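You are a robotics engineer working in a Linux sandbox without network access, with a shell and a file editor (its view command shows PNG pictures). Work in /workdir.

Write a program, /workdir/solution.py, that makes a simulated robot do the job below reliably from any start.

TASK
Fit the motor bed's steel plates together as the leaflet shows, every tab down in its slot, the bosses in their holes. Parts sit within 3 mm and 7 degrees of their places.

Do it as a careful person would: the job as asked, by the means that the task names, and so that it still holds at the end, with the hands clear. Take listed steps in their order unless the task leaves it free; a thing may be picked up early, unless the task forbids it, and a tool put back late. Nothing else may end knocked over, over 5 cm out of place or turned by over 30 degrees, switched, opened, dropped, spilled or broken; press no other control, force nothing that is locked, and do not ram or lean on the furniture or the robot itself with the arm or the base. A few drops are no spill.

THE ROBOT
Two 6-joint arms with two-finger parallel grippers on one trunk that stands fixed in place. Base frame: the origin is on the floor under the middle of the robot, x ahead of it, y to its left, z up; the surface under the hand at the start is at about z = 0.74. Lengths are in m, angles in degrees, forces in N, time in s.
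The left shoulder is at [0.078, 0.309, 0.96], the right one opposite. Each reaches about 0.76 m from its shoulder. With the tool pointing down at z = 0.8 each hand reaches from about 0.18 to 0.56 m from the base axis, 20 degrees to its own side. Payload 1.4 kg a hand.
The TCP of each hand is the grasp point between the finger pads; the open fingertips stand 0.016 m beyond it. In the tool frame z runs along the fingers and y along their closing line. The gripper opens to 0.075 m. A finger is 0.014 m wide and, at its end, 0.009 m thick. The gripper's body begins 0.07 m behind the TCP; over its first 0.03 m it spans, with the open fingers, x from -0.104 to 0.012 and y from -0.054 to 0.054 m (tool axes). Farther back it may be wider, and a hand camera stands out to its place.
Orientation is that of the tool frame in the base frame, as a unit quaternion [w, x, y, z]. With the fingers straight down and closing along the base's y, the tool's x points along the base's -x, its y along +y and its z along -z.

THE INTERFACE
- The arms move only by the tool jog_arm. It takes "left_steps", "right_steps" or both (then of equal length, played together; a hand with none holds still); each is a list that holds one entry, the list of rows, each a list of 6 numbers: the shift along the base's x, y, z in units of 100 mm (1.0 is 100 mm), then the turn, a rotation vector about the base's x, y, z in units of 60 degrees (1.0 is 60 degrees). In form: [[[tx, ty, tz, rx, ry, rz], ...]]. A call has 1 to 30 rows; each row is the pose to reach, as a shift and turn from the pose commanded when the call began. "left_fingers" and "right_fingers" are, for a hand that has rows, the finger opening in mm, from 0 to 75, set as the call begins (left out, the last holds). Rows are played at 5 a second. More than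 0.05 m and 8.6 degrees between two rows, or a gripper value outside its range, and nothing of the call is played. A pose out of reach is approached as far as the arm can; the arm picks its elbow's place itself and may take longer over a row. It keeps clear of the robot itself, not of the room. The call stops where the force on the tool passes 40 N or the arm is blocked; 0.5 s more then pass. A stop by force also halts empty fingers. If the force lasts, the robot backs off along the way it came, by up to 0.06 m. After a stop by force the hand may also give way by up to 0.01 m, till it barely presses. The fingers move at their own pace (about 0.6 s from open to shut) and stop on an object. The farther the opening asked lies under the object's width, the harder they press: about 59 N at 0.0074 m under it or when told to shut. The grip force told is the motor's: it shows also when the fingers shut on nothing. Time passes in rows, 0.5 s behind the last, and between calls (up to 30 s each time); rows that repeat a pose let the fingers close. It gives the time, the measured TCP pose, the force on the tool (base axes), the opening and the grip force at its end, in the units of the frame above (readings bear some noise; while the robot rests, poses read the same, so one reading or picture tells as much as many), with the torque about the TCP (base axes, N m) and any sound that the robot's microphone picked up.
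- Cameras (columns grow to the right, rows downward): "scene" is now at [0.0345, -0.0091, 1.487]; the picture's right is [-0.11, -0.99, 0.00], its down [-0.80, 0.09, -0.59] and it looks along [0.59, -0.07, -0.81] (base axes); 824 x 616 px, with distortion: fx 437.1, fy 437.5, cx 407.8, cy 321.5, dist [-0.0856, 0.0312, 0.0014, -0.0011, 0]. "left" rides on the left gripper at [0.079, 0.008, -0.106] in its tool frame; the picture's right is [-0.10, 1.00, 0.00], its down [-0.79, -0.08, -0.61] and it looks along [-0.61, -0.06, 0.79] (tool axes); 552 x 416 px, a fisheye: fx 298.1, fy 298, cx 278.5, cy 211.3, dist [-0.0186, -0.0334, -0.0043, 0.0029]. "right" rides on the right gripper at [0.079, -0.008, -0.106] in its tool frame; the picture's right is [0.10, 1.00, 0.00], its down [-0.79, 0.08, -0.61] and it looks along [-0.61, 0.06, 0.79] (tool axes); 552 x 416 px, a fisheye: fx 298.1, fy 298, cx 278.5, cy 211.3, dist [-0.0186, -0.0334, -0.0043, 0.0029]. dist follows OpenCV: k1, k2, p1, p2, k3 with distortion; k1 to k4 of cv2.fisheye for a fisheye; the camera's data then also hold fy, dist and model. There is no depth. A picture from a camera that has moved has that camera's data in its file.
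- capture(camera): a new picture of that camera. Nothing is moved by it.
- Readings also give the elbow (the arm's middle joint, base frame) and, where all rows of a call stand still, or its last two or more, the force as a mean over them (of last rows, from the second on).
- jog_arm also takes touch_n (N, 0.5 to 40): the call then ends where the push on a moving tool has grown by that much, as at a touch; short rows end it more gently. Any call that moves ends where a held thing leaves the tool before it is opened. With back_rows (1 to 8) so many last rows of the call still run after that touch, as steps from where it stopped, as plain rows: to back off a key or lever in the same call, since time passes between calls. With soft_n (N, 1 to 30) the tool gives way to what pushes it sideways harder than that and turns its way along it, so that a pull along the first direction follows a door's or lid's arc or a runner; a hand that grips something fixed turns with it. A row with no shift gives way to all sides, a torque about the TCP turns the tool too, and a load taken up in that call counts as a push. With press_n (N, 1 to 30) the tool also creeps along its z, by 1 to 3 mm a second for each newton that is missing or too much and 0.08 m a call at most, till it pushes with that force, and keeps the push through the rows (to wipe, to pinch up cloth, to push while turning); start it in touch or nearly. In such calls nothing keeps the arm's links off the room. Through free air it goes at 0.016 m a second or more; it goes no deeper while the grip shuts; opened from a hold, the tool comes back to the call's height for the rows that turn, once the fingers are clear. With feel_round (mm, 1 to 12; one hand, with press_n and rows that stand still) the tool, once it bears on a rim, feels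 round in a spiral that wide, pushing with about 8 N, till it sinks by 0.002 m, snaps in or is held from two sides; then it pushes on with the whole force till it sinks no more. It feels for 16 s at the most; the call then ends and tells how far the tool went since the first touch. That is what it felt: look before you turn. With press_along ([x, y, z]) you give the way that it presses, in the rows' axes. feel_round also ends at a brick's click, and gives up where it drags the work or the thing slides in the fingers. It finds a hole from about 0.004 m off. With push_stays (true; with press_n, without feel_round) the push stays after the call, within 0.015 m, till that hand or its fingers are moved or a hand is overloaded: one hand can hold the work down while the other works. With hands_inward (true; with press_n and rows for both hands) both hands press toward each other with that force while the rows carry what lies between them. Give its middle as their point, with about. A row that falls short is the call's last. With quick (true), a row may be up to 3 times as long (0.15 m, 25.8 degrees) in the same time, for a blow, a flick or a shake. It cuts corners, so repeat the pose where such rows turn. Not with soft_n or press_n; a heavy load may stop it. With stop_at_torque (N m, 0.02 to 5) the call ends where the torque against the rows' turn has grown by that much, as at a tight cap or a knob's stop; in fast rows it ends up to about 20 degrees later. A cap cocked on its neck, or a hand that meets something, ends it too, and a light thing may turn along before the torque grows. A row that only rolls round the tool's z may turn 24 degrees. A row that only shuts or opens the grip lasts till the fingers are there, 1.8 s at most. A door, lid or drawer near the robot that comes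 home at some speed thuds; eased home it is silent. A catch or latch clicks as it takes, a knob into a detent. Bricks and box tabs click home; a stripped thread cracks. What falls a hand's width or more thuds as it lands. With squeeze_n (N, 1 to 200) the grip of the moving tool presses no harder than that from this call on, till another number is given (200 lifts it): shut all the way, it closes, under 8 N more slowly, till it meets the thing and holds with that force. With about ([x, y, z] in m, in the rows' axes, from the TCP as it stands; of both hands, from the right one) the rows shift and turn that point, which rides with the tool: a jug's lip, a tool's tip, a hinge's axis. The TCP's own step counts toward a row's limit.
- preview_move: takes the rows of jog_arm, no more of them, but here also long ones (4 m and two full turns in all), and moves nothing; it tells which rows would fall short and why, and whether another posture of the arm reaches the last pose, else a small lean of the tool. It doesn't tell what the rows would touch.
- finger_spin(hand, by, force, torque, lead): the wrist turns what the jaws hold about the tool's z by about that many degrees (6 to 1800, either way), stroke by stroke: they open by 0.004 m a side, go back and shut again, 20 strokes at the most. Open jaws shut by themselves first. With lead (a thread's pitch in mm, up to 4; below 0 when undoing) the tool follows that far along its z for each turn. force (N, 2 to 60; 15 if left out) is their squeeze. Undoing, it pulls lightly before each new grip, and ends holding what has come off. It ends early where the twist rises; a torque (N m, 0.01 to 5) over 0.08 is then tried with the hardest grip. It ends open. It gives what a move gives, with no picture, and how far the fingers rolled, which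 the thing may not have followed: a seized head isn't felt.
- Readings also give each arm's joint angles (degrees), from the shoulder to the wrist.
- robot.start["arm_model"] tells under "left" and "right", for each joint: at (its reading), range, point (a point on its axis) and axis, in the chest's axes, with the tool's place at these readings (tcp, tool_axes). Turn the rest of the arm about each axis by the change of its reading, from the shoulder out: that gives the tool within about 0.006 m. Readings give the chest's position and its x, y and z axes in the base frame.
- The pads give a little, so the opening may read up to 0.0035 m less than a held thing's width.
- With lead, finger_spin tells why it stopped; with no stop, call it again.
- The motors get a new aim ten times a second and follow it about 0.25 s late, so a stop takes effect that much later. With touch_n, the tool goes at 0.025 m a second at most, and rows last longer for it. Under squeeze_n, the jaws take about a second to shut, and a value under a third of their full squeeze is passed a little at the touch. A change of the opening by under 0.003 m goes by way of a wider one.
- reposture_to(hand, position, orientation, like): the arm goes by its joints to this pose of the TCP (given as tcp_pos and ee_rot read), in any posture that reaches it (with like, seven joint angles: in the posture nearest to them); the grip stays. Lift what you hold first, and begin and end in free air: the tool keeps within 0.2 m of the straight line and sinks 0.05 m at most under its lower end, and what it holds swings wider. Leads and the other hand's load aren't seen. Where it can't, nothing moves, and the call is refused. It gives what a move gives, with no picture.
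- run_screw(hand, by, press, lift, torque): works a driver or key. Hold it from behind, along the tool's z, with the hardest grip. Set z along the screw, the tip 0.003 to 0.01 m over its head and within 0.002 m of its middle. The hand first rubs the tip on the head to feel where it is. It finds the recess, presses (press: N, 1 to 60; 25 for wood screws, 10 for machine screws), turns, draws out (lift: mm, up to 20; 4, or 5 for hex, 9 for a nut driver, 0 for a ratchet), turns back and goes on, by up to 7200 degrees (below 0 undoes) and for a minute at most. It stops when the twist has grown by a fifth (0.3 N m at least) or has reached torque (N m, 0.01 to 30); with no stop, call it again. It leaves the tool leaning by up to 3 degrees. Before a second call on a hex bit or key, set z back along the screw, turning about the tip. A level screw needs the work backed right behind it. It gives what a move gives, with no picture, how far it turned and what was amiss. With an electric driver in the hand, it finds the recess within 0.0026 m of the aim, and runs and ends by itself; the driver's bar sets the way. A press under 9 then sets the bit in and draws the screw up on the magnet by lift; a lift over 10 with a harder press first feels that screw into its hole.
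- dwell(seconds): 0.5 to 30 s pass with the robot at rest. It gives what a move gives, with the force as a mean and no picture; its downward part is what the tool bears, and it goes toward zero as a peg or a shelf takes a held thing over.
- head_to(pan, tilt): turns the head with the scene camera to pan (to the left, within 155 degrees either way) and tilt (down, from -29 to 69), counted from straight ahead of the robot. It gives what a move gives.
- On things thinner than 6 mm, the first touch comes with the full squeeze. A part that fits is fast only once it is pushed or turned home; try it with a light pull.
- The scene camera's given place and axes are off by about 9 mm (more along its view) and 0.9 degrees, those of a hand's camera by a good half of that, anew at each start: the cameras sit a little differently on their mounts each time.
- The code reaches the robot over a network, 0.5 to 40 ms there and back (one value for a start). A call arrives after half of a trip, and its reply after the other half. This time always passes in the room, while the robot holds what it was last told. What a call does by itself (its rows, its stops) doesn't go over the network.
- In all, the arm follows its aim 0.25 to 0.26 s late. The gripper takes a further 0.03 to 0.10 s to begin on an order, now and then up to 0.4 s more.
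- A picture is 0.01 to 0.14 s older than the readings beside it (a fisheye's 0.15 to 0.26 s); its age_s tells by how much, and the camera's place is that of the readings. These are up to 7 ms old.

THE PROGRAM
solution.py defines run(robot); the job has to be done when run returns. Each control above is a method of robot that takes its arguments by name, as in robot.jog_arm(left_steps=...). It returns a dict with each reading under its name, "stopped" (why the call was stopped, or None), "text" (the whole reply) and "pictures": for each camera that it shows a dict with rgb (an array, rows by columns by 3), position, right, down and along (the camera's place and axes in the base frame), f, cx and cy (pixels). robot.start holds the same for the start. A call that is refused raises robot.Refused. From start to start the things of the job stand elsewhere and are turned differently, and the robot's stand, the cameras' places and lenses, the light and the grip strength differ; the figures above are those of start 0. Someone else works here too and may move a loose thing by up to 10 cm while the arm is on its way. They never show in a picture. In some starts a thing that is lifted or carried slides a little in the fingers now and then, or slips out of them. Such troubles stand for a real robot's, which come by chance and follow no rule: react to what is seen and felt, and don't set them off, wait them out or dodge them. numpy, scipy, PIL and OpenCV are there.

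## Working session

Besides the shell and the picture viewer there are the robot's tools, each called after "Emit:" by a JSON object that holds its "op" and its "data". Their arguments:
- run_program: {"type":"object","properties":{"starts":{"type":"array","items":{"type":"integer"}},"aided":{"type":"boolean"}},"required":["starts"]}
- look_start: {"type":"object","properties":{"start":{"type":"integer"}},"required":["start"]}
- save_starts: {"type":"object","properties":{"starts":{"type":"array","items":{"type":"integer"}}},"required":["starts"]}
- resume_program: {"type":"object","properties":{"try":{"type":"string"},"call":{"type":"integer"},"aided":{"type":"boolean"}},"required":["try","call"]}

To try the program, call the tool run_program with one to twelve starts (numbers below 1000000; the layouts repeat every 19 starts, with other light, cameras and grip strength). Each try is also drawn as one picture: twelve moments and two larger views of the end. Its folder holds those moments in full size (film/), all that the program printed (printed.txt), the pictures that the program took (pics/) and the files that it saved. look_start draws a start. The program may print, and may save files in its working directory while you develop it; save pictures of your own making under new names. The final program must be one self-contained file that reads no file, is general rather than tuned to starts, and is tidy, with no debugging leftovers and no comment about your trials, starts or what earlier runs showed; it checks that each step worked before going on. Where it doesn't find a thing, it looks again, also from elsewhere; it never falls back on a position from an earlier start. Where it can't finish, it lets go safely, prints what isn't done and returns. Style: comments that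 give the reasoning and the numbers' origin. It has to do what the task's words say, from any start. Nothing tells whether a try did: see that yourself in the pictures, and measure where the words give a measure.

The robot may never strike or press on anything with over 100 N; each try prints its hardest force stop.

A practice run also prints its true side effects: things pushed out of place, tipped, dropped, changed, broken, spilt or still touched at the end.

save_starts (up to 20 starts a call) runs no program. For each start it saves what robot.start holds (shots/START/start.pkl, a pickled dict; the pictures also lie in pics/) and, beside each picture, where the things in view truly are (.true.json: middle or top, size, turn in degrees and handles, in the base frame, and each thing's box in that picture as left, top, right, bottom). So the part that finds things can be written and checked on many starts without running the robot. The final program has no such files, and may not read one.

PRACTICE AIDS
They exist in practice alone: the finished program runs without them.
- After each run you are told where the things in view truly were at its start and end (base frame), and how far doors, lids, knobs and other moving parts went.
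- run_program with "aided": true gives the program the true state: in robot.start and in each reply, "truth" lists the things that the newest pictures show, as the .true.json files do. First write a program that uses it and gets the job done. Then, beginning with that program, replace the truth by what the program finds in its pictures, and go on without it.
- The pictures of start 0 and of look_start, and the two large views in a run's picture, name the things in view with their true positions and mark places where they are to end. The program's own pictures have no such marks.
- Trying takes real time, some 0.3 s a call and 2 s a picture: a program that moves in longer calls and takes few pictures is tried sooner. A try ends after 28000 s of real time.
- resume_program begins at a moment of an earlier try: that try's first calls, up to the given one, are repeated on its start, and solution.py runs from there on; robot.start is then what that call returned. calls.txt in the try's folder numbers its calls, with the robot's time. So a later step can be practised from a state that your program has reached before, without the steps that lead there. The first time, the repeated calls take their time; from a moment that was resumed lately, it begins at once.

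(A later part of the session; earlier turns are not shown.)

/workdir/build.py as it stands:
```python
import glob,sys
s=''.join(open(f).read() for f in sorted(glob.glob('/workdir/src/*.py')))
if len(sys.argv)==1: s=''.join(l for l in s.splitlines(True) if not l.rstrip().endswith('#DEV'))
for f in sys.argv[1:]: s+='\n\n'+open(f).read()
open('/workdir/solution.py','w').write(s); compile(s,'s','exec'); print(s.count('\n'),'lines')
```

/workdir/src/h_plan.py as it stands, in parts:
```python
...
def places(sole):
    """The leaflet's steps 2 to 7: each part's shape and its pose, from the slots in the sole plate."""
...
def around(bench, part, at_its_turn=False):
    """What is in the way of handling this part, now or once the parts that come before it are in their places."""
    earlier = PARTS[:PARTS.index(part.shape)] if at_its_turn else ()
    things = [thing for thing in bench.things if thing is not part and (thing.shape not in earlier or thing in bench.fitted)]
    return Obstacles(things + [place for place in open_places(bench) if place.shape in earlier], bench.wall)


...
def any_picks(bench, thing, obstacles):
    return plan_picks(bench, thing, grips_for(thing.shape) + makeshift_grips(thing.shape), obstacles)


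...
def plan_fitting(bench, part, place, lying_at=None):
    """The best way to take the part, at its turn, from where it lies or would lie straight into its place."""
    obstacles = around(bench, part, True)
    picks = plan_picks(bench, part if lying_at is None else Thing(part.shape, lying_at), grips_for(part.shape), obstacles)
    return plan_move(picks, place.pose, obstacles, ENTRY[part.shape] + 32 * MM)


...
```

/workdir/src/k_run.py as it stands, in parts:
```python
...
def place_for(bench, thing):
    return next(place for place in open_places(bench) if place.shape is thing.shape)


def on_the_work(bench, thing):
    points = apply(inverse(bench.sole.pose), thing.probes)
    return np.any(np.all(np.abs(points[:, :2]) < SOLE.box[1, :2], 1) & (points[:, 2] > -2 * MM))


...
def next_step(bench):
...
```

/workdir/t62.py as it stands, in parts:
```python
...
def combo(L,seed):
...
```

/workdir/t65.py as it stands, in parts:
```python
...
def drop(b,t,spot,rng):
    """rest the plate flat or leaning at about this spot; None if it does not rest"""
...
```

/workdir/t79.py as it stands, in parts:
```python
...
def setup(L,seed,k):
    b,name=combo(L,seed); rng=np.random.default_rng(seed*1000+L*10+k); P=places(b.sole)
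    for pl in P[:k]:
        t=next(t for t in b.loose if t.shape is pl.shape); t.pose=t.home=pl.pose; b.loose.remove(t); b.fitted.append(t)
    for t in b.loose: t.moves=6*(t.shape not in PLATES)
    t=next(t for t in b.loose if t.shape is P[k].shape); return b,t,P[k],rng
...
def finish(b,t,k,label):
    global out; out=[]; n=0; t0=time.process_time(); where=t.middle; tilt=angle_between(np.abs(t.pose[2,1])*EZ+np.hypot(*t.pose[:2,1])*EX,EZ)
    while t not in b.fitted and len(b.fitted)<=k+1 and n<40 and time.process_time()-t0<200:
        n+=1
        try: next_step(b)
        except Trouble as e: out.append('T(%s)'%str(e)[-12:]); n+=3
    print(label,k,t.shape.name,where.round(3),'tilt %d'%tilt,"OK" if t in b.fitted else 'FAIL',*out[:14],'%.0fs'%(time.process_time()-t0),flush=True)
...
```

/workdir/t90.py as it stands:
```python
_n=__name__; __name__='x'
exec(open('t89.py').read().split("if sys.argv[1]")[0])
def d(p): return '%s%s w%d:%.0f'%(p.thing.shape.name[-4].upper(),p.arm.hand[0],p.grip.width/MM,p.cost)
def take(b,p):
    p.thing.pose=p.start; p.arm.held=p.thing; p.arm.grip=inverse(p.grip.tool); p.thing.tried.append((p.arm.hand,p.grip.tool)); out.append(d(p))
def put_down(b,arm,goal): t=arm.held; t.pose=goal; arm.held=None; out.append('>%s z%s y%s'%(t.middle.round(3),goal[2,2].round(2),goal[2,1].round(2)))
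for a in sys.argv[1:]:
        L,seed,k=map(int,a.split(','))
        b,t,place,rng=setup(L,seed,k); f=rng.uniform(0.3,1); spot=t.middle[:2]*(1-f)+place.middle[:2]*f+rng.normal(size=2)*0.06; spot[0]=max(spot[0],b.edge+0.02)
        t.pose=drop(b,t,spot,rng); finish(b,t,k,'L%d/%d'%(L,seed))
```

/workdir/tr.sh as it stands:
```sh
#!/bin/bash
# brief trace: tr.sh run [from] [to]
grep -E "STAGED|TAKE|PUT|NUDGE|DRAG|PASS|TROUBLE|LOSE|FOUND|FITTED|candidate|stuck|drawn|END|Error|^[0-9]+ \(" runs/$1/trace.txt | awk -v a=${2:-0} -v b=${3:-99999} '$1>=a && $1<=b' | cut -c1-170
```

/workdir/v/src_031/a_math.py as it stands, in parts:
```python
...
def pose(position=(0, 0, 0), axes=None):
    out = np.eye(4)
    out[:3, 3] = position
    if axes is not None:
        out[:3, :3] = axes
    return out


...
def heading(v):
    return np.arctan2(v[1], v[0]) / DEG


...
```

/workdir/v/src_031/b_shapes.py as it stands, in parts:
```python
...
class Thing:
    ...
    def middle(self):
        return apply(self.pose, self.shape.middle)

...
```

```bash
cd /workdir && cat > t91.py <<'E'
exec(open('t90.py').read().split("for a in sys.argv")[0])
for a in sys.argv[1:]:
        L,seed,k=map(int,a.split(','))
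        b,t,place,rng=setup(L,seed,k); f=rng.uniform(0.3,1); spot=t.middle[:2]*(1-f)+place.middle[:2]*f+rng.normal(size=2)*0.06; spot[0]=max(spot[0],b.edge+0.02)
        t.pose=drop(b,t,spot,rng); out=[]
        print([(o.shape.name,o.middle.round(2),round(heading(o.pose[:2,0]))) for o in b.fixtures+b.loose])
        for i in range(6):
            try: next_step(b)
            except Trouble as e: out.append('T')
            print(out, t.middle.round(3), t.pose[:3,:3].round(2).tolist()); 
            if t in b.fitted: break
            ps=any_picks(b,t,around(b,t)); print(' picks',[(p.arm.hand,round(p.cost,1),p.grip.width) for p in ps[:4]], 'fit',plan_fitting(b,t,place_for(b,t)), 'place', place_for(b,t).middle.round(3), [o.shape.name for o in b.loose if on_the_work(b,o)])
E
timeout 400 python3 t91.py 4,1,7; grep -n "STANDS" -A8 src/b_shapes.py | head -50
```

```text
[('leaflet', array([ 0.82, -0.04,  0.87]), 1), ('short plate stand', array([0.4 , 0.35, 0.75]), 13), ('long plate stand', array([ 0.41, -0.22,  0.75]), -4), ('rail rest', array([0.57, 0.12, 0.75]), 1), ('boss block', array([ 0.59, -0.12,  0.75]), 1), ('lifting eye', array([0.44, 0.11, 0.81]), -154), ('top rail', array([0.42, 0.02, 0.75]), -10), ('top rail', array([0.51, 0.12, 0.75]), 0), ('round boss', array([ 0.44, -0.06,  0.76]), -1), ('round boss', array([0.54, 0.01, 0.75]), 1), ('round boss', array([ 0.58, -0.27,  0.75]), -4), ('round boss', array([ 0.53, -0.08,  0.75]), -5)]
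[' l w48:7', '>[0.42 0.28 0.78] z1.0 y0.0'] [0.42 0.28 0.78] [[0.98, -0.22, 0.0], [0.22, 0.98, 0.0], [0.0, 0.0, 1.0]]
 picks [('left', np.float64(-0.0), 0.005), ('left', np.float64(0.0), 0.005), ('left', np.float64(0.1), 0.005), ('left', np.float64(0.3), 0.005)] fit <x.Plan object at 0x7f66b9e00bd0> place [0.4  0.16 0.77] ['top rail', 'top rail', 'round boss']
[' l w48:7', '>[0.42 0.28 0.78] z1.0 y0.0', 'DRAGr45/7'] [0.42 0.28 0.78] [[0.98, -0.22, 0.0], [0.22, 0.98, 0.0], [0.0, 0.0, 1.0]]
 picks [('left', np.float64(-0.0), 0.005), ('left', np.float64(0.0), 0.005), ('left', np.float64(0.1), 0.005), ('left', np.float64(0.3), 0.005)] fit <x.Plan object at 0x7f66b9e002d0> place [0.4  0.16 0.77] ['top rail', 'top rail', 'round boss']
[' l w48:7', '>[0.42 0.28 0.78] z1.0 y0.0', 'DRAGr45/7', 'Rl w34:2', '>[0.37 0.57 0.74] z1.0 y0.0'] [0.42 0.28 0.78] [[0.98, -0.22, 0.0], [0.22, 0.98, 0.0], [0.0, 0.0, 1.0]]
 picks [('left', np.float64(-0.0), 0.005), ('left', np.float64(0.0), 0.005), ('left', np.float64(0.1), 0.005), ('left', np.float64(0.3), 0.005)] fit <x.Plan object at 0x7f66c412db50> place [0.4  0.16 0.77] ['top rail', 'round boss']
[' l w48:7', '>[0.42 0.28 0.78] z1.0 y0.0', 'DRAGr45/7', 'Rl w34:2', '>[0.37 0.57 0.74] z1.0 y0.0', 'Br w21:0', '>[ 0.46 -0.36  0.75] z1.0 y0.0'] [0.42 0.28 0.78] [[0.98, -0.22, 0.0], [0.22, 0.98, 0.0], [0.0, 0.0, 1.0]]
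 picks [('left', np.float64(-0.0), 0.005), ('left', np.float64(0.0), 0.005), ('left', np.float64(0.1), 0.005), ('left', np.float64(0.3), 0.005)] fit <x.Plan object at 0x7f66b9e028d0> place [0.4  0.16 0.77] ['top rail', 'round boss']
[' l w48:7', '>[0.42 0.28 0.78] z1.0 y0.0', 'DRAGr45/7', 'Rl w34:2', '>[0.37 0.57 0.74] z1.0 y0.0', 'Br w21:0', '>[ 0.46 -0.36  0.75] z1.0 y0.0', 'Br w21:0', '>[ 0.43 -0.45  0.75] z1.0 y0.0'] [0.42 0.28 0.78] [[0.98, -0.22, 0.0], [0.22, 0.98, 0.0], [0.0, 0.0, 1.0]]
 picks [('left', np.float64(-0.0), 0.005), ('left', np.float64(0.0), 0.005), ('left', np.float64(0.1), 0.005), ('left', np.float64(0.3), 0.005)] fit <x.Plan object at 0x7f66b9e018d0> place [0.4  0.16 0.77] ['top rail', 'round boss']
[' l w48:7', '>[0.42 0.28 0.78] z1.0 y0.0', 'DRAGr45/7', 'Rl w34:2', '>[0.37 0.57 0.74] z1.0 y0.0', 'Br w21:0', '>[ 0.46 -0.36  0.75] z1.0 y0.0', 'Br w21:0', '>[ 0.43 -0.45  0.75] z1.0 y0.0', 'DRAGr-45/31'] [0.42 0.28 0.78] [[0.98, -0.22, 0.0], [0.22, 0.98, 0.0], [0.0, 0.0, 1.0]]
 picks [('left', np.float64(-0.0), 0.005), ('left', np.float64(0.0), 0.005), ('left', np.float64(0.1), 0.005), ('left', np.float64(0.3), 0.005)] fit <x.Plan object at 0x7f66b9e01950> place [0.4  0.16 0.77] ['top rail', 'round boss']
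```

```bash
cd /workdir && sed -i 's/range(6)/range(10)/; s/print(out, t.middle.round(3), t.pose\[:3,:3\].round(2).tolist());/print(out[-2:], t.middle.round(3), t.penned, len(b.fitted), b.sole.middle.round(3));/' t91.py && timeout 400 python3 t91.py 7,1,6; cat /tmp/t62.txt
```

```text
[('leaflet', array([0.89, 0.08, 0.87]), 3), ('short plate stand', array([0.45, 0.3 , 0.75]), 2), ('long plate stand', array([ 0.49, -0.32,  0.75]), -1), ('rail rest', array([0.65, 0.11, 0.75]), 0), ('boss block', array([ 0.67, -0.13,  0.75]), 1), ('lifting eye', array([ 0.54, -0.28,  0.81]), -176), ('lifting eye', array([ 0.54, -0.27,  0.78]), -1), ('top rail', array([0.75, 0.08, 0.74]), -89), ('top rail', array([ 0.57, -0.04,  0.75]), 45), ('round boss', array([ 0.37, -0.09,  0.75]), 3), ('round boss', array([0.55, 0.07, 0.76]), 0), ('round boss', array([0.52, 0.19, 0.75]), 46), ('round boss', array([ 0.81, -0.23,  0.75]), 2)]
['Rr w34:7', '>[ 0.51 -0.48  0.74] z1.0 y0.0'] [ 0.54 -0.28  0.81] False 6 [0.48 0.02 0.74]
 picks [('right', np.float64(3.1), 0.048), ('right', np.float64(3.1), 0.048), ('right', np.float64(3.2), 0.048), ('right', np.float64(3.4), 0.048)] fit <x.Plan object at 0x7f7d85115bd0> place [ 0.48 -0.11  0.77] ['round boss']
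['>[ 0.51 -0.48  0.74] z1.0 y0.0', 'T'] [ 0.54 -0.28  0.81] False 6 [0.48 0.02 0.74]
 picks [('right', np.float64(3.1), 0.048), ('right', np.float64(3.1), 0.048), ('right', np.float64(3.2), 0.048), ('right', np.float64(3.4), 0.048)] fit <x.Plan object at 0x7f7d851156d0> place [ 0.48 -0.11  0.77] ['round boss']
['T', 'T'] [ 0.54 -0.28  0.81] False 6 [0.48 0.02 0.74]
 picks [('right', np.float64(3.1), 0.048), ('right', np.float64(3.1), 0.048), ('right', np.float64(3.2), 0.048), ('right', np.float64(3.4), 0.048)] fit <x.Plan object at 0x7f7d85116dd0> place [ 0.48 -0.11  0.77] ['round boss']
[' l w5:1', '>[0.46 0.22 0.78] z1.0 y0.0'] [ 0.54 -0.28  0.81] False 5 [0.48 0.02 0.74]
 picks [('right', np.float64(3.1), 0.048), ('right', np.float64(3.1), 0.048), ('right', np.float64(3.2), 0.048), ('right', np.float64(3.4), 0.048)] fit <x.Plan object at 0x7f7d85114bd0> place [ 0.48 -0.11  0.77] ['round boss']
['Bl w21:6', '>[0.42 0.48 0.75] z1.0 y0.0'] [ 0.54 -0.28  0.81] False 5 [0.48 0.02 0.74]
 picks [('right', np.float64(3.1), 0.048), ('right', np.float64(3.1), 0.048), ('right', np.float64(3.2), 0.048), ('right', np.float64(3.4), 0.048)] fit <x.Plan object at 0x7f7d85115250> place [ 0.48 -0.11  0.77] []
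['Bl w21:1', '>[ 0.45 -0.18  0.75] z1.0 y0.0'] [ 0.54 -0.28  0.81] False 5 [0.48 0.02 0.74]
 picks [('right', np.float64(3.1), 0.048), ('right', np.float64(3.1), 0.048), ('right', np.float64(3.2), 0.048), ('right', np.float64(3.4), 0.048)] fit <x.Plan object at 0x7f7d851142d0> place [ 0.48 -0.11  0.77] []
['Br w21:-0', '>[ 0.45 -0.18  0.75] z1.0 y0.0'] [ 0.54 -0.28  0.81] False 5 [0.48 0.02 0.74]
 picks [('right', np.float64(3.1), 0.048), ('right', np.float64(3.1), 0.048), ('right', np.float64(3.2), 0.048), ('right', np.float64(3.4), 0.048)] fit <x.Plan object at 0x7f7d85114ad0> place [ 0.48 -0.11  0.77] []
['Br w21:-0', '>[ 0.45 -0.18  0.75] z1.0 y0.0'] [ 0.54 -0.28  0.81] False 5 [0.48 0.02 0.74]
 picks [('right', np.float64(3.1), 0.048), ('right', np.float64(3.1), 0.048), ('right', np.float64(3.2), 0.048), ('right', np.float64(3.4), 0.048)] fit <x.Plan object at 0x7f7d85116ed0> place [ 0.48 -0.11  0.77] []
['Br w21:0', '>[ 0.45 -0.18  0.75] z1.0 y0.0'] [ 0.54 -0.28  0.81] False 5 [0.48 0.02 0.74]
 picks [('right', np.float64(3.1), 0.048), ('right', np.float64(3.1), 0.048), ('right', np.float64(3.2), 0.048), ('right', np.float64(3.4), 0.048)] fit <x.Plan object at 0x7f7d85115dd0> place [ 0.48 -0.11  0.77] []
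['Br w21:0', '>[ 0.45 -0.18  0.75] z1.0 y0.0'] [ 0.54 -0.28  0.81] False 5 [0.48 0.02 0.74]
 picks [('right', np.float64(3.1), 0.048), ('right', np.float64(3.1), 0.048), ('right', np.float64(3.2), 0.048), ('right', np.float64(3.4), 0.048)] fit <x.Plan object at 0x7f7d85117250> place [ 0.48 -0.11  0.77] []
L2/1 60 OK Rr-50:6>0.44,-0.45 Rr-10:4>0.38,-0.57 NUDGEl-90 f3 [-0.04 -0.09 -0.  ] | | Rr-30:4 Rr-10:3 Br-30:1 Br-50:2 Br-50:2 Br-56:11 15s
L7/1 28 OK Br-30:1>0.45,-0.18 Rr-30:3>0.51,-0.48 DRAGl-45/20 DRAGl-45/10 Bl-90:6>0.42,0.48L NUDGEr90 f5 [-0.08  0.    0.  ] | | Rr-40:4 Rl-40:5 Br-30:1 Bl-40:1 Br-50:2 Bl38:5 32s
L12/1 39 OK Bl-15:0>0.40,0.15 Rr0:3>0.43,-0.48 Br90:4>0.34,0.15L | | Rl-40:3 Rr-10:3 Br-15:1 Bl0:1 Br-30:1 Br-67:7 28s
```

```bash
cd /workdir && cat > t92.py <<'E'
exec(open('t90.py').read().split("for a in sys.argv")[0])
_take=take
def take(b,p): _take(b,p); p.thing.penned=False; p.thing.balks=0
def setup(L,seed,k):
    global out; out=[]
    b,name=combo(L,seed); rng=np.random.default_rng(seed*1000+L*10+k); P=places(b.sole); n=0
    while not b.fitted and n<20:
        n+=1
        try: next_step(b)
        except Trouble: pass
    for pl in P[1:k]:
        t=next(t for t in b.loose if t.shape is pl.shape); t.pose=t.home=pl.pose; b.loose.remove(t); b.fitted.append(t)
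    t=next(t for t in b.loose if t.shape is P[k].shape); return b,t,P[k],rng
for a in sys.argv[1:]:
        L,seed,k=map(int,a.split(','))
        b,t,place,rng=setup(L,seed,k); f=rng.uniform(0.3,1); spot=t.middle[:2]*(1-f)+place.middle[:2]*f+rng.normal(size=2)*0.06; spot[0]=max(spot[0],b.edge+0.02)
        t.pose=drop(b,t,spot,rng); finish(b,t,k,'L%d/%d'%(L,seed))
E
(timeout 280 python3 t92.py 4,1,7 4,3,7 7,3,7 17,2,7 14,3,7 > /tmp/a.txt 2>&1 &); timeout 280 python3 t92.py 7,1,6 17,1,6 8,4,6 3,1,7 11,1,6; cat /tmp/a.txt
```

```text
L7/1 6 lifting eye [ 0.54 -0.28  0.81] tilt 30 OK  r w5:8 0s
L17/1 6 lifting eye [ 0.58 -0.17  0.75] tilt 8 OK NUDGEr45 f10 [-0.08  0.    0.  ]  r w48:7 >[ 0.5  -0.44  0.74] z0.0 y1.0  r w5:0  r w48:12 >[ 0.5  -0.29  0.78] z1.0 y0.0  r w5:1 | 7s
L8/4 6 lifting eye [ 0.39 -0.15  0.75] tilt 13 OK  l w48:6 >[0.41 0.52 0.74] z0.0 y1.0  r w5:-0  l w48:11 >[0.39 0.26 0.78] z1.0 y0.0  l w5:-0 | 8s
L3/1 7 lifting eye [ 0.29 -0.11  0.8 ] tilt 32 OK NUDGEl45 f10 [-0.   -0.05  0.  ]  l w48:9 >[0.48 0.28 0.74] z0.0 y1.0  l w48:12 >[0.34 0.2  0.78] z1.0 y0.0  l w5:-0 | 11s
L11/1 6 lifting eye [ 0.37 -0.19  0.76] tilt 18 OK  l w48:9 >[0.4  0.49 0.74] z0.0 y1.0  r w5:-0  l w48:13 >[0.47 0.16 0.78] z1.0 y0.0  l w5:-0 | 5s
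L4/1 7 lifting eye [0.44 0.11 0.81] tilt 13 OK  l w48:7 >[0.42 0.28 0.78] z1.0 y0.0  l w5:-0 | 1s
L4/3 7 lifting eye [ 0.38 -0.12  0.78] tilt 34 OK  r w63:9 >[ 0.38 -0.59  0.74] z0.0 y-1.0  r w48:12 >[ 0.44 -0.3   0.78] z1.0 y0.0  r w5:1 | 10s
L7/3 7 lifting eye [ 0.52 -0.07  0.81] tilt 8 OK  r w48:7 >[ 0.49 -0.33  0.78] z1.0 y0.0  r w5:1 | 1s
L17/2 7 lifting eye [ 0.44 -0.13  0.78] tilt 34 OK  l w63:9 >[0.43 0.52 0.74] z0.0 y-1.0  l w48:9 >[0.46 0.43 0.78] z1.0 y0.0  l w5:-0 | 4s
L14/3 7 lifting eye [ 0.42 -0.09  0.75] tilt 12 OK  r w48:14 >[ 0.4  -0.49  0.74] z0.0 y1.0  r w48:8 >[ 0.38 -0.24  0.78] z1.0 y0.0  r w5:2 | 8s
```

```bash
cd /workdir && python3 build.py && grep -nE "DEV|trace|show\(|checkpoint|pickle|open\(|/workdir|start [0-9]|trial|run [0-9]" solution.py; awk 'length>130' solution.py | wc -l; wc -l solution.py; python3 -m pyflakes solution.py 2>&1 | head; sed -n 1,40p solution.py; cat src/gg_search.py
```

```text
2988 lines
34:    sine, cosine = np.linalg.norm(skew), (np.trace(matrix) - 1) / 2
1792:        trials = [Thing(thing.shape, guess) for guess in [thing.pose] + thing.likely + free_grooves(bench, thing)]
1793:        rated = [(settle(fresh, trial, bench.things), trial.pose) for trial in trials
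1794:                 if find_near(bench, clearest(views, trial.middle, 3), trial, 14 * MM).good]
0
2988 solution.py
python3.13: No module named pyflakes
"""Fits the motor bed's steel plates together in the leaflet's order.

Survey: every part is a known shape, which is found by matching its edges in the pictures. Pictures of the sole plate
also teach where the hands truly are, since the joints' readings are off by millimetres and degrees.
Fitting: one hand takes a part; both hand cameras measure it over its slots; it is led in with light, known forces
through the soft joints, let go, and checked in new pictures.
Parts that lie badly are first laid elsewhere, drawn nearer or passed on. Parts that go missing are looked for.
"""

import copy
import functools
import itertools

import cv2
import numpy as np

MM = 0.001
DEG = np.pi / 180
TABLE = 0.74                      # height of the bench top, from the task
HANDS = ("left", "right")
EX, EY, EZ = np.eye(3)


# --------------------------------------------------------------------------------------
# Poses are 4x4 matrices; a small change of pose is six numbers (shift, rotation vector).
# --------------------------------------------------------------------------------------

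def rotation(vector):
    return cv2.Rodrigues(np.asarray(vector, float))[0]


def rotation_vector(matrix):
    skew = np.array([matrix[2, 1] - matrix[1, 2], matrix[0, 2] - matrix[2, 0], matrix[1, 0] - matrix[0, 1]]) / 2
    sine, cosine = np.linalg.norm(skew), (np.trace(matrix) - 1) / 2
    if cosine < -0.99:            # near a half turn the skew part says nothing
        return cv2.Rodrigues(np.ascontiguousarray(matrix))[0].ravel()
    return skew * (np.arctan2(sine, cosine) / sine if sine > 1e-12 else 1.0)


def pose(position=(0, 0, 0), axes=None):


# --------------------------------------------------------------------------------------
# Looking again, when a part has slipped or something has been moved.
# --------------------------------------------------------------------------------------

def level_frame(thing):
    return pose(thing.middle) @ turn(EZ, heading(thing.pose[:3, 0]))


def lying(thing):
    return thing.shape is BOSS and abs(thing.pose[2, 2]) < 0.7


def find_near(bench, views, thing, search, turns=(0,)):
    """Fit a part within `search` of where it is believed to be; the fit, and the part stays put if it is poor."""
    before, frame = thing.pose, level_frame(thing)
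    spread = spreads((4, 4, 0.8), (1, 1, 8 * lying(thing)) if thing.shape is BOSS else (4, 0.7, 3))
    offsets = grid(max(1.2 * MM, search / 14), search, search, 0)
    if bench.holder(thing):       # in the other hand it rests on nothing
        spread, offsets = spreads(4, 2), offsets @ views[0].pose[:3, :3].T
    elif len(turns) > 1:
        spread = np.maximum(spread, spreads((search / MM, search / MM, 0), (0, 0, max(turns))))
    result = refit(views, thing, bench.things, spread, frame, [about(thing.middle, turn(EZ, a)) for a in turns], offsets)
    trace('near', thing.shape.name, result.six * UNITS, result.support, result.count)  #DEV
    if not result.good:
        thing.pose = before
    return result


def look_around(bench, spots):
    """Pictures of the spots from two sides with each free hand, and one from the head."""
    views, floor = [], bench.floor
    bench.park(*bench.arms.values())
    try:
        bench.floor = TALLEST
        for arm in bench.arms.values():
            for spot in spots if arm.held is None else ():
                way = spot - SHOULDER[arm.hand][:2]
                for swing in (-35, 35) if np.linalg.norm(way) < 0.8 else ():
                    steep = np.interp(np.linalg.norm(way), (0.35, 0.65), (-5, -35))
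                    views += bench.look_at(arm, np.r_[spot, TABLE], heading(way) + swing, steep)
            bench.park(arm)
    finally:
        bench.floor = floor
    return views + [bench.look("scene")]


def around_spot(bench, spot, reach):
    spot = np.clip(spot, *bench.region)
    return np.clip([spot - reach, spot + reach], *bench.region)


def search_regions(bench, views, thing, wide):
    """Small regions come first, as there is less in them to mistake for a part.

    What falls mostly stays within 7 cm; what has rolled away shows as a crowd of edges that nothing known explains.
    """
    spot, radius = thing.middle[:2], thing.shape.radius
    whole = bench.region if wide else around_spot(bench, spot, 0.26)
    crowds = [] if thing.shape is BOSS else EdgeMap(views, whole, bench.things).spots(3, 8 * MM, 20 * MM, 32 * MM, apart=0.08)
    return [around_spot(bench, middle, 0.07 + radius) for middle in [spot] + crowds] + [whole]


def follow_base(bench, base, views, least=0.0):
    """Follow the sole plate or a fixture, with the plates that stand in it; whether it has moved by over `least`."""
    group = [base] + (bench.fitted if base is bench.sole else
                      [thing for thing in bench.loose if base.shape in STANDS and base.nearest(thing.probes, 4 * MM) < 3 * MM])
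    frame, others = pose([*base.pose[:2, 3], TABLE]), [thing for thing in bench.things if thing not in group]
    result = fit(clearest(views, base.middle, 4), group, frame, FLAT, others, gap=5)
    motion = result.motion
    if result.count >= 80 and result.support < 0.5:
        edge_map = EdgeMap(views, around_spot(bench, frame[:2, 3], 0.3), others)
        place, far = find_fixture(edge_map, placed(group, inverse(frame)), range(-45, 46, 3), others)
        if far.support > max(result.support + 0.1, 0.5):
            motion, result = place @ inverse(frame), far
    trace('review', base.shape.name, to_six(inverse(frame) @ motion @ frame) * UNITS, result.support, result.count)  #DEV
    if result.count < 80 or result.support < FAIR:
        return False
    if base in bench.missing:
        bench.missing.remove(base)
    if np.linalg.norm(apply(motion, base.probes) - base.probes, axis=1).max() <= least:
        return False
    for thing in group:
        thing.pose = motion @ thing.pose
        thing.home = None if thing.home is None else motion @ thing.home
    return True


def review(bench, views):
    """Go over the parts that these views should show; whether one has moved so far that it is now missing."""
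    def near(thing, count):
        return [view for view in clearest(views, thing.middle, count) if np.linalg.norm(thing.middle - view.eye) < 0.42]
    before = len(bench.missing)
    for thing in [thing for thing in bench.loose if not bench.holder(thing)]:
        if sum(len(Edges(view, [thing], bench.things)) for view in near(thing, 3)) >= 90:
            if not find_near(bench, near(thing, 3), thing, 4 * MM).good:
                lose(bench, thing)
    check_fitted(bench, [view for view in near(bench.sole, 5) if view.anchored])
    return len(bench.missing) > before


def lose(bench, thing):
    trace('LOSE', thing.shape.name, thing.middle)  #DEV
    for things in (bench.loose, bench.fitted, bench.missing):
        if thing in things:
            things.remove(thing)
    bench.missing.append(thing)


def find_missing(bench, views, regions, enough=CONVINCING):
    """First where each missing part would most likely have fallen, then anywhere in the regions."""
    def known(thing, place):
        thing.pose, thing.home = place, None
        bench.missing.remove(thing)
        bench.loose.append(thing)
        trace('FOUND', thing.shape.name, thing.middle, thing.pose[2, :3])  #DEV
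        show('found', clearest(views, thing.middle, 2), [thing], bench.things)  #DEV
    for thing in [thing for thing in bench.missing if thing.shape in PARTS]:
        if thing.home is not None and seated(bench, [view for view in views if view.anchored], thing):    # it was only hidden
            bench.missing.remove(thing)
            bench.fitted.append(thing)
            continue
        fresh = views if thing.shape is BOSS else [unexplained(view, bench.things) for view in views]
        trials = [Thing(thing.shape, guess) for guess in [thing.pose] + thing.likely + free_grooves(bench, thing)]
        rated = [(settle(fresh, trial, bench.things), trial.pose) for trial in trials
                 if find_near(bench, clearest(views, trial.middle, 3), trial, 14 * MM).good]
        trace('guesses', [match for match, _ in rated])  #DEV
        match, place = max(rated, key=lambda entry: entry[0], default=(0, None))
        if match > enough:
            known(thing, place)
    for region, shape in itertools.product(regions, PARTS):
        wanted = [thing for thing in bench.missing if thing.shape is shape]
        for thing, (match, found) in zip(wanted, find_parts(views, shape, bench.things, len(wanted), region) if wanted else ()):
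            trace('candidate', shape.name, found.middle, found.pose[2, :3], match)  #DEV
            if match > enough:
                known(thing, found.pose)
            elif match > 0.4:     # worth a closer look
                thing.pose = found.pose


def search(bench):
    """Look for the missing parts: from where the hands are, then closely, then all over the bench.

    In the end a fair match will do, since the hand looks again from close by before it grips.
    """
    near = [arm for arm in bench.arms.values() if np.linalg.norm(arm.tool[:3, 3] - bench.missing[0].middle) < 0.2]
    find_missing(bench, [bench.look(arm.hand) for arm in near], [])
    views = []
    for wide, enough in ((False, CONVINCING), (True, CONVINCING), (False, 0.46)):
        if bench.missing:
            first = bench.missing[0]
            views += look_around(bench, bench.lookouts if wide else [first.middle[:2]])
            for base in [bench.sole] + [thing for thing in bench.fixtures if thing.shape is not LEAFLET]:
                follow_base(bench, base, views)
            regions = search_regions(bench, views, first, wide)
            find_missing(bench, views, regions, enough)
            if review(bench, views):      # only now, since what has fallen may hide other parts
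                find_missing(bench, views, regions, enough)
    if bench.missing:
        raise Trouble(f"a {bench.missing[0].shape.name} is nowhere to be seen")
```

```bash
cd /workdir && cat e10.py; cat v/limit; cat v/resume.txt; ls runs/031_start121 runs/031_start122 | grep -v png | tr '\n' ' '; ./tr.sh 031_start121 325 360 | cut -c1-160 | head -60
```

```text
def run(robot):
    cv2.setNumThreads(1)
    robot=Recorder(robot); _T['r']=robot
    try:
        path,n=open('/workdir/v/resume.txt').read().split()[:2]; _T['base']=int(n); open('base.txt','w').write(path+' '+n); b=restore('/workdir/runs/%s/cp%s.pkl'%(path,n),robot)
        want=len(open_places(b))-int((open('/workdir/v/resume.txt').read().split()+[1])[2]); bad=0
        while len(open_places(b))>want and bad<6:
            checkpoint(b); bad+=not attempt(b,next_step)
        checkpoint(b); trace('END',len(open_places(b)),'open')
    except BaseException:
        trace(traceback.format_exc()); print(traceback.format_exc(limit=-1,chain=False)[-300:])
    finally: robot.save()
5100
023_start31 215
runs/031_start121: calls.txt cp104.pkl cp134.pkl cp165.pkl cp195.pkl cp229.pkl cp263.pkl cp291.pkl cp325.pkl cp337.pkl cp353.pkl cp366.pkl cp379.pkl cp395.pkl cp411.pkl cp426.pkl cp43.pkl cp440.pkl cp459.pkl cp468.pkl cp481.pkl cp497.pkl cp511.pkl cp524.pkl cp537.pkl cp55.pkl cp550.pkl cp563.pkl cp576.pkl cp589.pkl cp602.pkl cp615.pkl cp628.pkl cp641.pkl cp654.pkl cp71.pkl cp81.pkl cp89.pkl film log.pkl pics printed.txt s0082_check.jpg s0082_check.pkl s0090_check.jpg s0090_check.pkl s0105_lie.jpg s0105_lie.pkl s0117_held.jpg s0117_held.pkl s0136_fitted.jpg s0136_fitted.pkl s0148_held.jpg s0148_held.pkl s0167_fitted.jpg s0167_fitted.pkl s0180_held.jpg s0180_held.pkl s0197_fitted.jpg s0197_fitted.pkl s0210_held.jpg s0210_held.pkl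 s0217_held.jpg s0217_held.pkl s0231_fitted.jpg s0231_fitted.pkl s0244_held.jpg s0244_held.pkl s0265_fitted.jpg s0265_fitted.pkl s0278_held.jpg s0278_held.pkl s0293_fitted.jpg s0293_fitted.pkl s0304_held.jpg s0304_held.pkl s0327_fitted.jpg s0327_fitted.pkl s0354_found.jpg s0354_found.pkl s0367_found.jpg s0367_found.pkl s0380_found.jpg s0380_found.pkl s0512_found.jpg s0512_found.pkl s0525_found.jpg s0525_found.pkl s0538_found.jpg s0538_found.pkl s0551_found.jpg s0551_found.pkl s0564_found.jpg s0564_found.pkl s0577_found.jpg s0577_found.pkl s0590_found.jpg s0590_found.pkl s0603_found.jpg s0603_found.pkl s0616_found.jpg s0616_found.pkl s0629_found.jpg s0629_found.pkl s0642_found.jpg s0642_found.pkl s0655_found.jpg s0655_found.pkl solution.py trace.txt  runs/031_start122: calls.txt cp136.pkl cp165.pkl cp196.pkl cp229.pkl cp255.pkl cp283.pkl cp296.pkl cp380.pkl cp44.pkl cp463.pkl cp546.pkl cp59.pkl cp629.pkl cp712.pkl cp72.pkl cp795.pkl cp878.pkl cp98.pkl film log.pkl pics printed.txt s0084_held.jpg s0084_held.pkl s0100_fitted.jpg s0100_fitted.pkl s0113_held.jpg s0113_held.pkl s0138_fitted.jpg s0138_fitted.pkl s0150_held.jpg s0150_held.pkl s0154_held.jpg s0154_held.pkl s0167_fitted.jpg s0167_fitted.pkl s0179_held.jpg s0179_held.pkl s0198_fitted.jpg s0198_fitted.pkl s0211_held.jpg s0211_held.pkl s0218_held.jpg s0218_held.pkl s0222_held.jpg s0222_held.pkl s0231_fitted.jpg s0231_fitted.pkl s0243_held.jpg s0243_held.pkl s0257_fitted.jpg s0257_fitted.pkl s0269_held.jpg s0269_held.pkl s0285_fitted.jpg s0285_fitted.pkl solution.py trace.txt 327 FITTED lifting eye [0.23 -0.86 -0.40 -0.44 0.26 -0.39] 0.67 217
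328 TAKE lifting eye right 0.92 5.00 [7.66 0.00 -48.65 0.00 -50.00 0.00]
335 STAGED DROP lifting eye [0.55 -0.04 0.91]
337 TROUBLE the lifting eye slipped out of the fingers
337 LOSE lifting eye [0.53 0.02 0.91]
354 candidate lifting eye [0.581 -0.062 0.767] [0.876 0.475 0.079] 0.21
354 candidate lifting eye [0.566 -0.078 0.747] [-0.21 0.98 0.00] 0.64
354 FOUND lifting eye [0.566 -0.078 0.747] [-0.21 0.98 0.00]
354 TROUBLE the lifting eye cannot be taken as it lies
354 LOSE lifting eye [0.566 -0.077 0.747]
```

```bash
cd /workdir && echo "031_start121 353 1" > v/resume.txt && echo 800 > v/limit && python3 build.py rec.py e10.py && sed -n 350,356p runs/031_start121/calls.txt | cut -c1-120; grep -n "limit" rec.py
```

```text
3133 lines
350 958.6 s jog_arm
351 958.6 s capture
352 964.8 s jog_arm
353 966.0 s jog_arm
354 966.0 s capture
355 997.7 s jog_arm
356 999.6 s jog_arm
69:    if os.path.exists('/workdir/v/stop') or time.time()-_T['t0']>float(open('/workdir/v/limit').read()): raise KeyboardInterrupt
```

Emit:
{"op": "resume_program", "data": {"try": "031_start121", "call": 353}}

```text
start 121: the program ran to its end; ended at 965 s after 0 calls; force stops 0; side effects: none; picture: runs/032_start121/film.png
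truly, at the start (base frame, m): square middle rib middle [0.448, 0.32, 0.779], turned 1.0 degrees; long rib middle [0.48, -0.321, 0.78], turned -2.0 degrees; sloped end rib middle [0.447, 0.372, 0.783], turned 1.0 degrees; lifting eye middle [0.431, -0.265, 0.78], turned -2.0 degrees; top rail middle [0.559, -0.044, 0.751], turned -135.0 degrees; square middle rib middle [0.45, 0.268, 0.779], turned 1.0 degrees; long rib middle [0.478, -0.376, 0.78], turned -2.0 degrees; sloped end rib middle [0.451, 0.216, 0.783], turned 1.0 degrees; lifting eye middle [0.531, -0.268, 0.78], turned -2.0 degrees; top rail middle [0.741, 0.077, 0.743], turned 90.0 degrees; round boss middle [0.519, 0.182, 0.75], turned 179.0 degrees; round boss middle [0.805, -0.238, 0.751], turned -14.0 degrees; round boss middle [0.361, -0.087, 0.751], turned -82.0 degrees; round boss middle [0.546, 0.064, 0.759], turned -178.0 degrees; long plate stand middle [0.48, -0.321, 0.753], turned -92.0 degrees; sole plate middle [0.475, 0.015, 0.744], turned -90.0 degrees
truly, at the end (base frame, m): square middle rib middle [0.475, 0.04, 0.779], turned 0.0 degrees; long rib middle [0.447, 0.015, 0.772], turned 90.0 degrees; sloped end rib middle [0.475, 0.09, 0.776], turned 0.0 degrees; lifting eye middle [0.475, -0.11, 0.772], turned 0.0 degrees; top rail middle [0.401, -0.518, 0.743], turned 88.0 degrees; square middle rib middle [0.475, -0.011, 0.779], turned 0.0 degrees; long rib middle [0.503, 0.015, 0.772], turned 90.0 degrees; sloped end rib middle [0.475, -0.06, 0.776], turned 0.0 degrees; lifting eye middle [0.595, -0.05, 0.764], turned 180.0 degrees; top rail middle [0.688, 0.271, 0.743], turned 147.0 degrees; round boss middle [0.449, 0.442, 0.75], turned -70.0 degrees; round boss middle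 [0.805, -0.238, 0.751], turned -14.0 degrees; round boss middle [0.361, -0.087, 0.751], turned -82.0 degrees; round boss middle [0.439, -0.192, 0.751], turned 137.0 degrees; short plate stand middle [0.449, 0.294, 0.753], turned -89.0 degrees; long plate stand middle [0.48, -0.319, 0.753], turned -91.0 degrees
ine 3098, in checkpoint
    if os.path.exists('/workdir/v/stop') or time.time()-_T['t0']>float(open('/workdir/v/limit').read()): raise KeyboardInterrupt
                                                                                                         ^^^^^^^^^^^^^^^^^^^^^^^
KeyboardInterrupt
```

```bash
cd /workdir && ls v/stop; echo 500 > v/limit
```

```text
ls: cannot access 'v/stop': No such file or directory
```

Emit:
{"op": "resume_program", "data": {"try": "031_start121", "call": 353}}

```text
start 121: the program ran to its end; ended at 1334 s after 117 calls; force stops 0; side effects: none; picture: runs/033_start121/film.png
truly, at the start (base frame, m): square middle rib middle [0.448, 0.32, 0.779], turned 1.0 degrees; long rib middle [0.48, -0.321, 0.78], turned -2.0 degrees; sloped end rib middle [0.447, 0.372, 0.783], turned 1.0 degrees; lifting eye middle [0.431, -0.265, 0.78], turned -2.0 degrees; top rail middle [0.559, -0.044, 0.751], turned -135.0 degrees; square middle rib middle [0.45, 0.268, 0.779], turned 1.0 degrees; long rib middle [0.478, -0.376, 0.78], turned -2.0 degrees; sloped end rib middle [0.451, 0.216, 0.783], turned 1.0 degrees; lifting eye middle [0.531, -0.268, 0.78], turned -2.0 degrees; top rail middle [0.741, 0.077, 0.743], turned 90.0 degrees; round boss middle [0.519, 0.182, 0.75], turned 179.0 degrees; round boss middle [0.805, -0.238, 0.751], turned -14.0 degrees; round boss middle [0.361, -0.087,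 0.751], turned -82.0 degrees; round boss middle [0.546, 0.064, 0.759], turned -178.0 degrees; long plate stand middle [0.48, -0.321, 0.753], turned -92.0 degrees; sole plate middle [0.475, 0.015, 0.744], turned -90.0 degrees
truly, at the end (base frame, m): square middle rib middle [0.475, 0.04, 0.779], turned 0.0 degrees; long rib middle [0.447, 0.015, 0.772], turned 90.0 degrees; sloped end rib middle [0.475, 0.09, 0.776], turned 0.0 degrees; lifting eye middle [0.475, -0.11, 0.772], turned 0.0 degrees; square middle rib middle [0.475, -0.011, 0.779], turned 0.0 degrees; long rib middle [0.503, 0.015, 0.772], turned 90.0 degrees; sloped end rib middle [0.475, -0.06, 0.776], turned 0.0 degrees; lifting eye middle [0.475, 0.14, 0.772], turned 180.0 degrees; top rail middle [0.688, 0.271, 0.743], turned 147.0 degrees; round boss middle [0.449, 0.442, 0.75], turned -70.0 degrees; round boss middle [0.805, -0.238, 0.751], turned -14.0 degrees; round boss middle [0.361, -0.087, 0.751], turned -82.0 degrees; round boss middle [0.439, -0.192, 0.751], turned 137.0 degrees; sole plate middle [0.475, 0.015, 0.744], turned -90.0 degrees; short plate stand middle [0.449, 0.294, 0.753], turned -89.0 degrees; rail rest middle [0.645, 0.105, 0.747], turned -90.0 degrees
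the lifting eye is not where it was
```

```bash
cd /workdir && python3 build.py && python3 -c "import ast;ast.parse(open('solution.py').read())" && grep -cE "DEV|trace\('|show\(|checkpoint|pickle|/workdir" solution.py; cp solution.py v/solution_034.py; rm -rf v/src_034; cp -r src v/src_034; python3 - <<'E'
import ast,builtins
t=ast.parse(open('/workdir/solution.py').read())
defs=set(); 
for n in ast.walk(t):
    if isinstance(n,(ast.FunctionDef,ast.ClassDef)): defs.add(n.name)
    if isinstance(n,ast.Name) and isinstance(n.ctx,ast.Store): defs.add(n.id)
    if isinstance(n,ast.arg): defs.add(n.arg)
    if isinstance(n,ast.alias): defs.add(n.asname or n.name)
    if isinstance(n,ast.ExceptHandler) and n.name: defs.add(n.name)
used={n.id for n in ast.walk(t) if isinstance(n,ast.Name) and isinstance(n.ctx,ast.Load)}
attrs={n.attr for n in ast.walk(t) if isinstance(n,ast.Attribute)}
print('undefined',used-defs-set(dir(builtins)))
print('unused',defs-used-attrs)
E
```

```text
2988 lines
0
undefined set()
unused {'run', '__len__', '_'}
```

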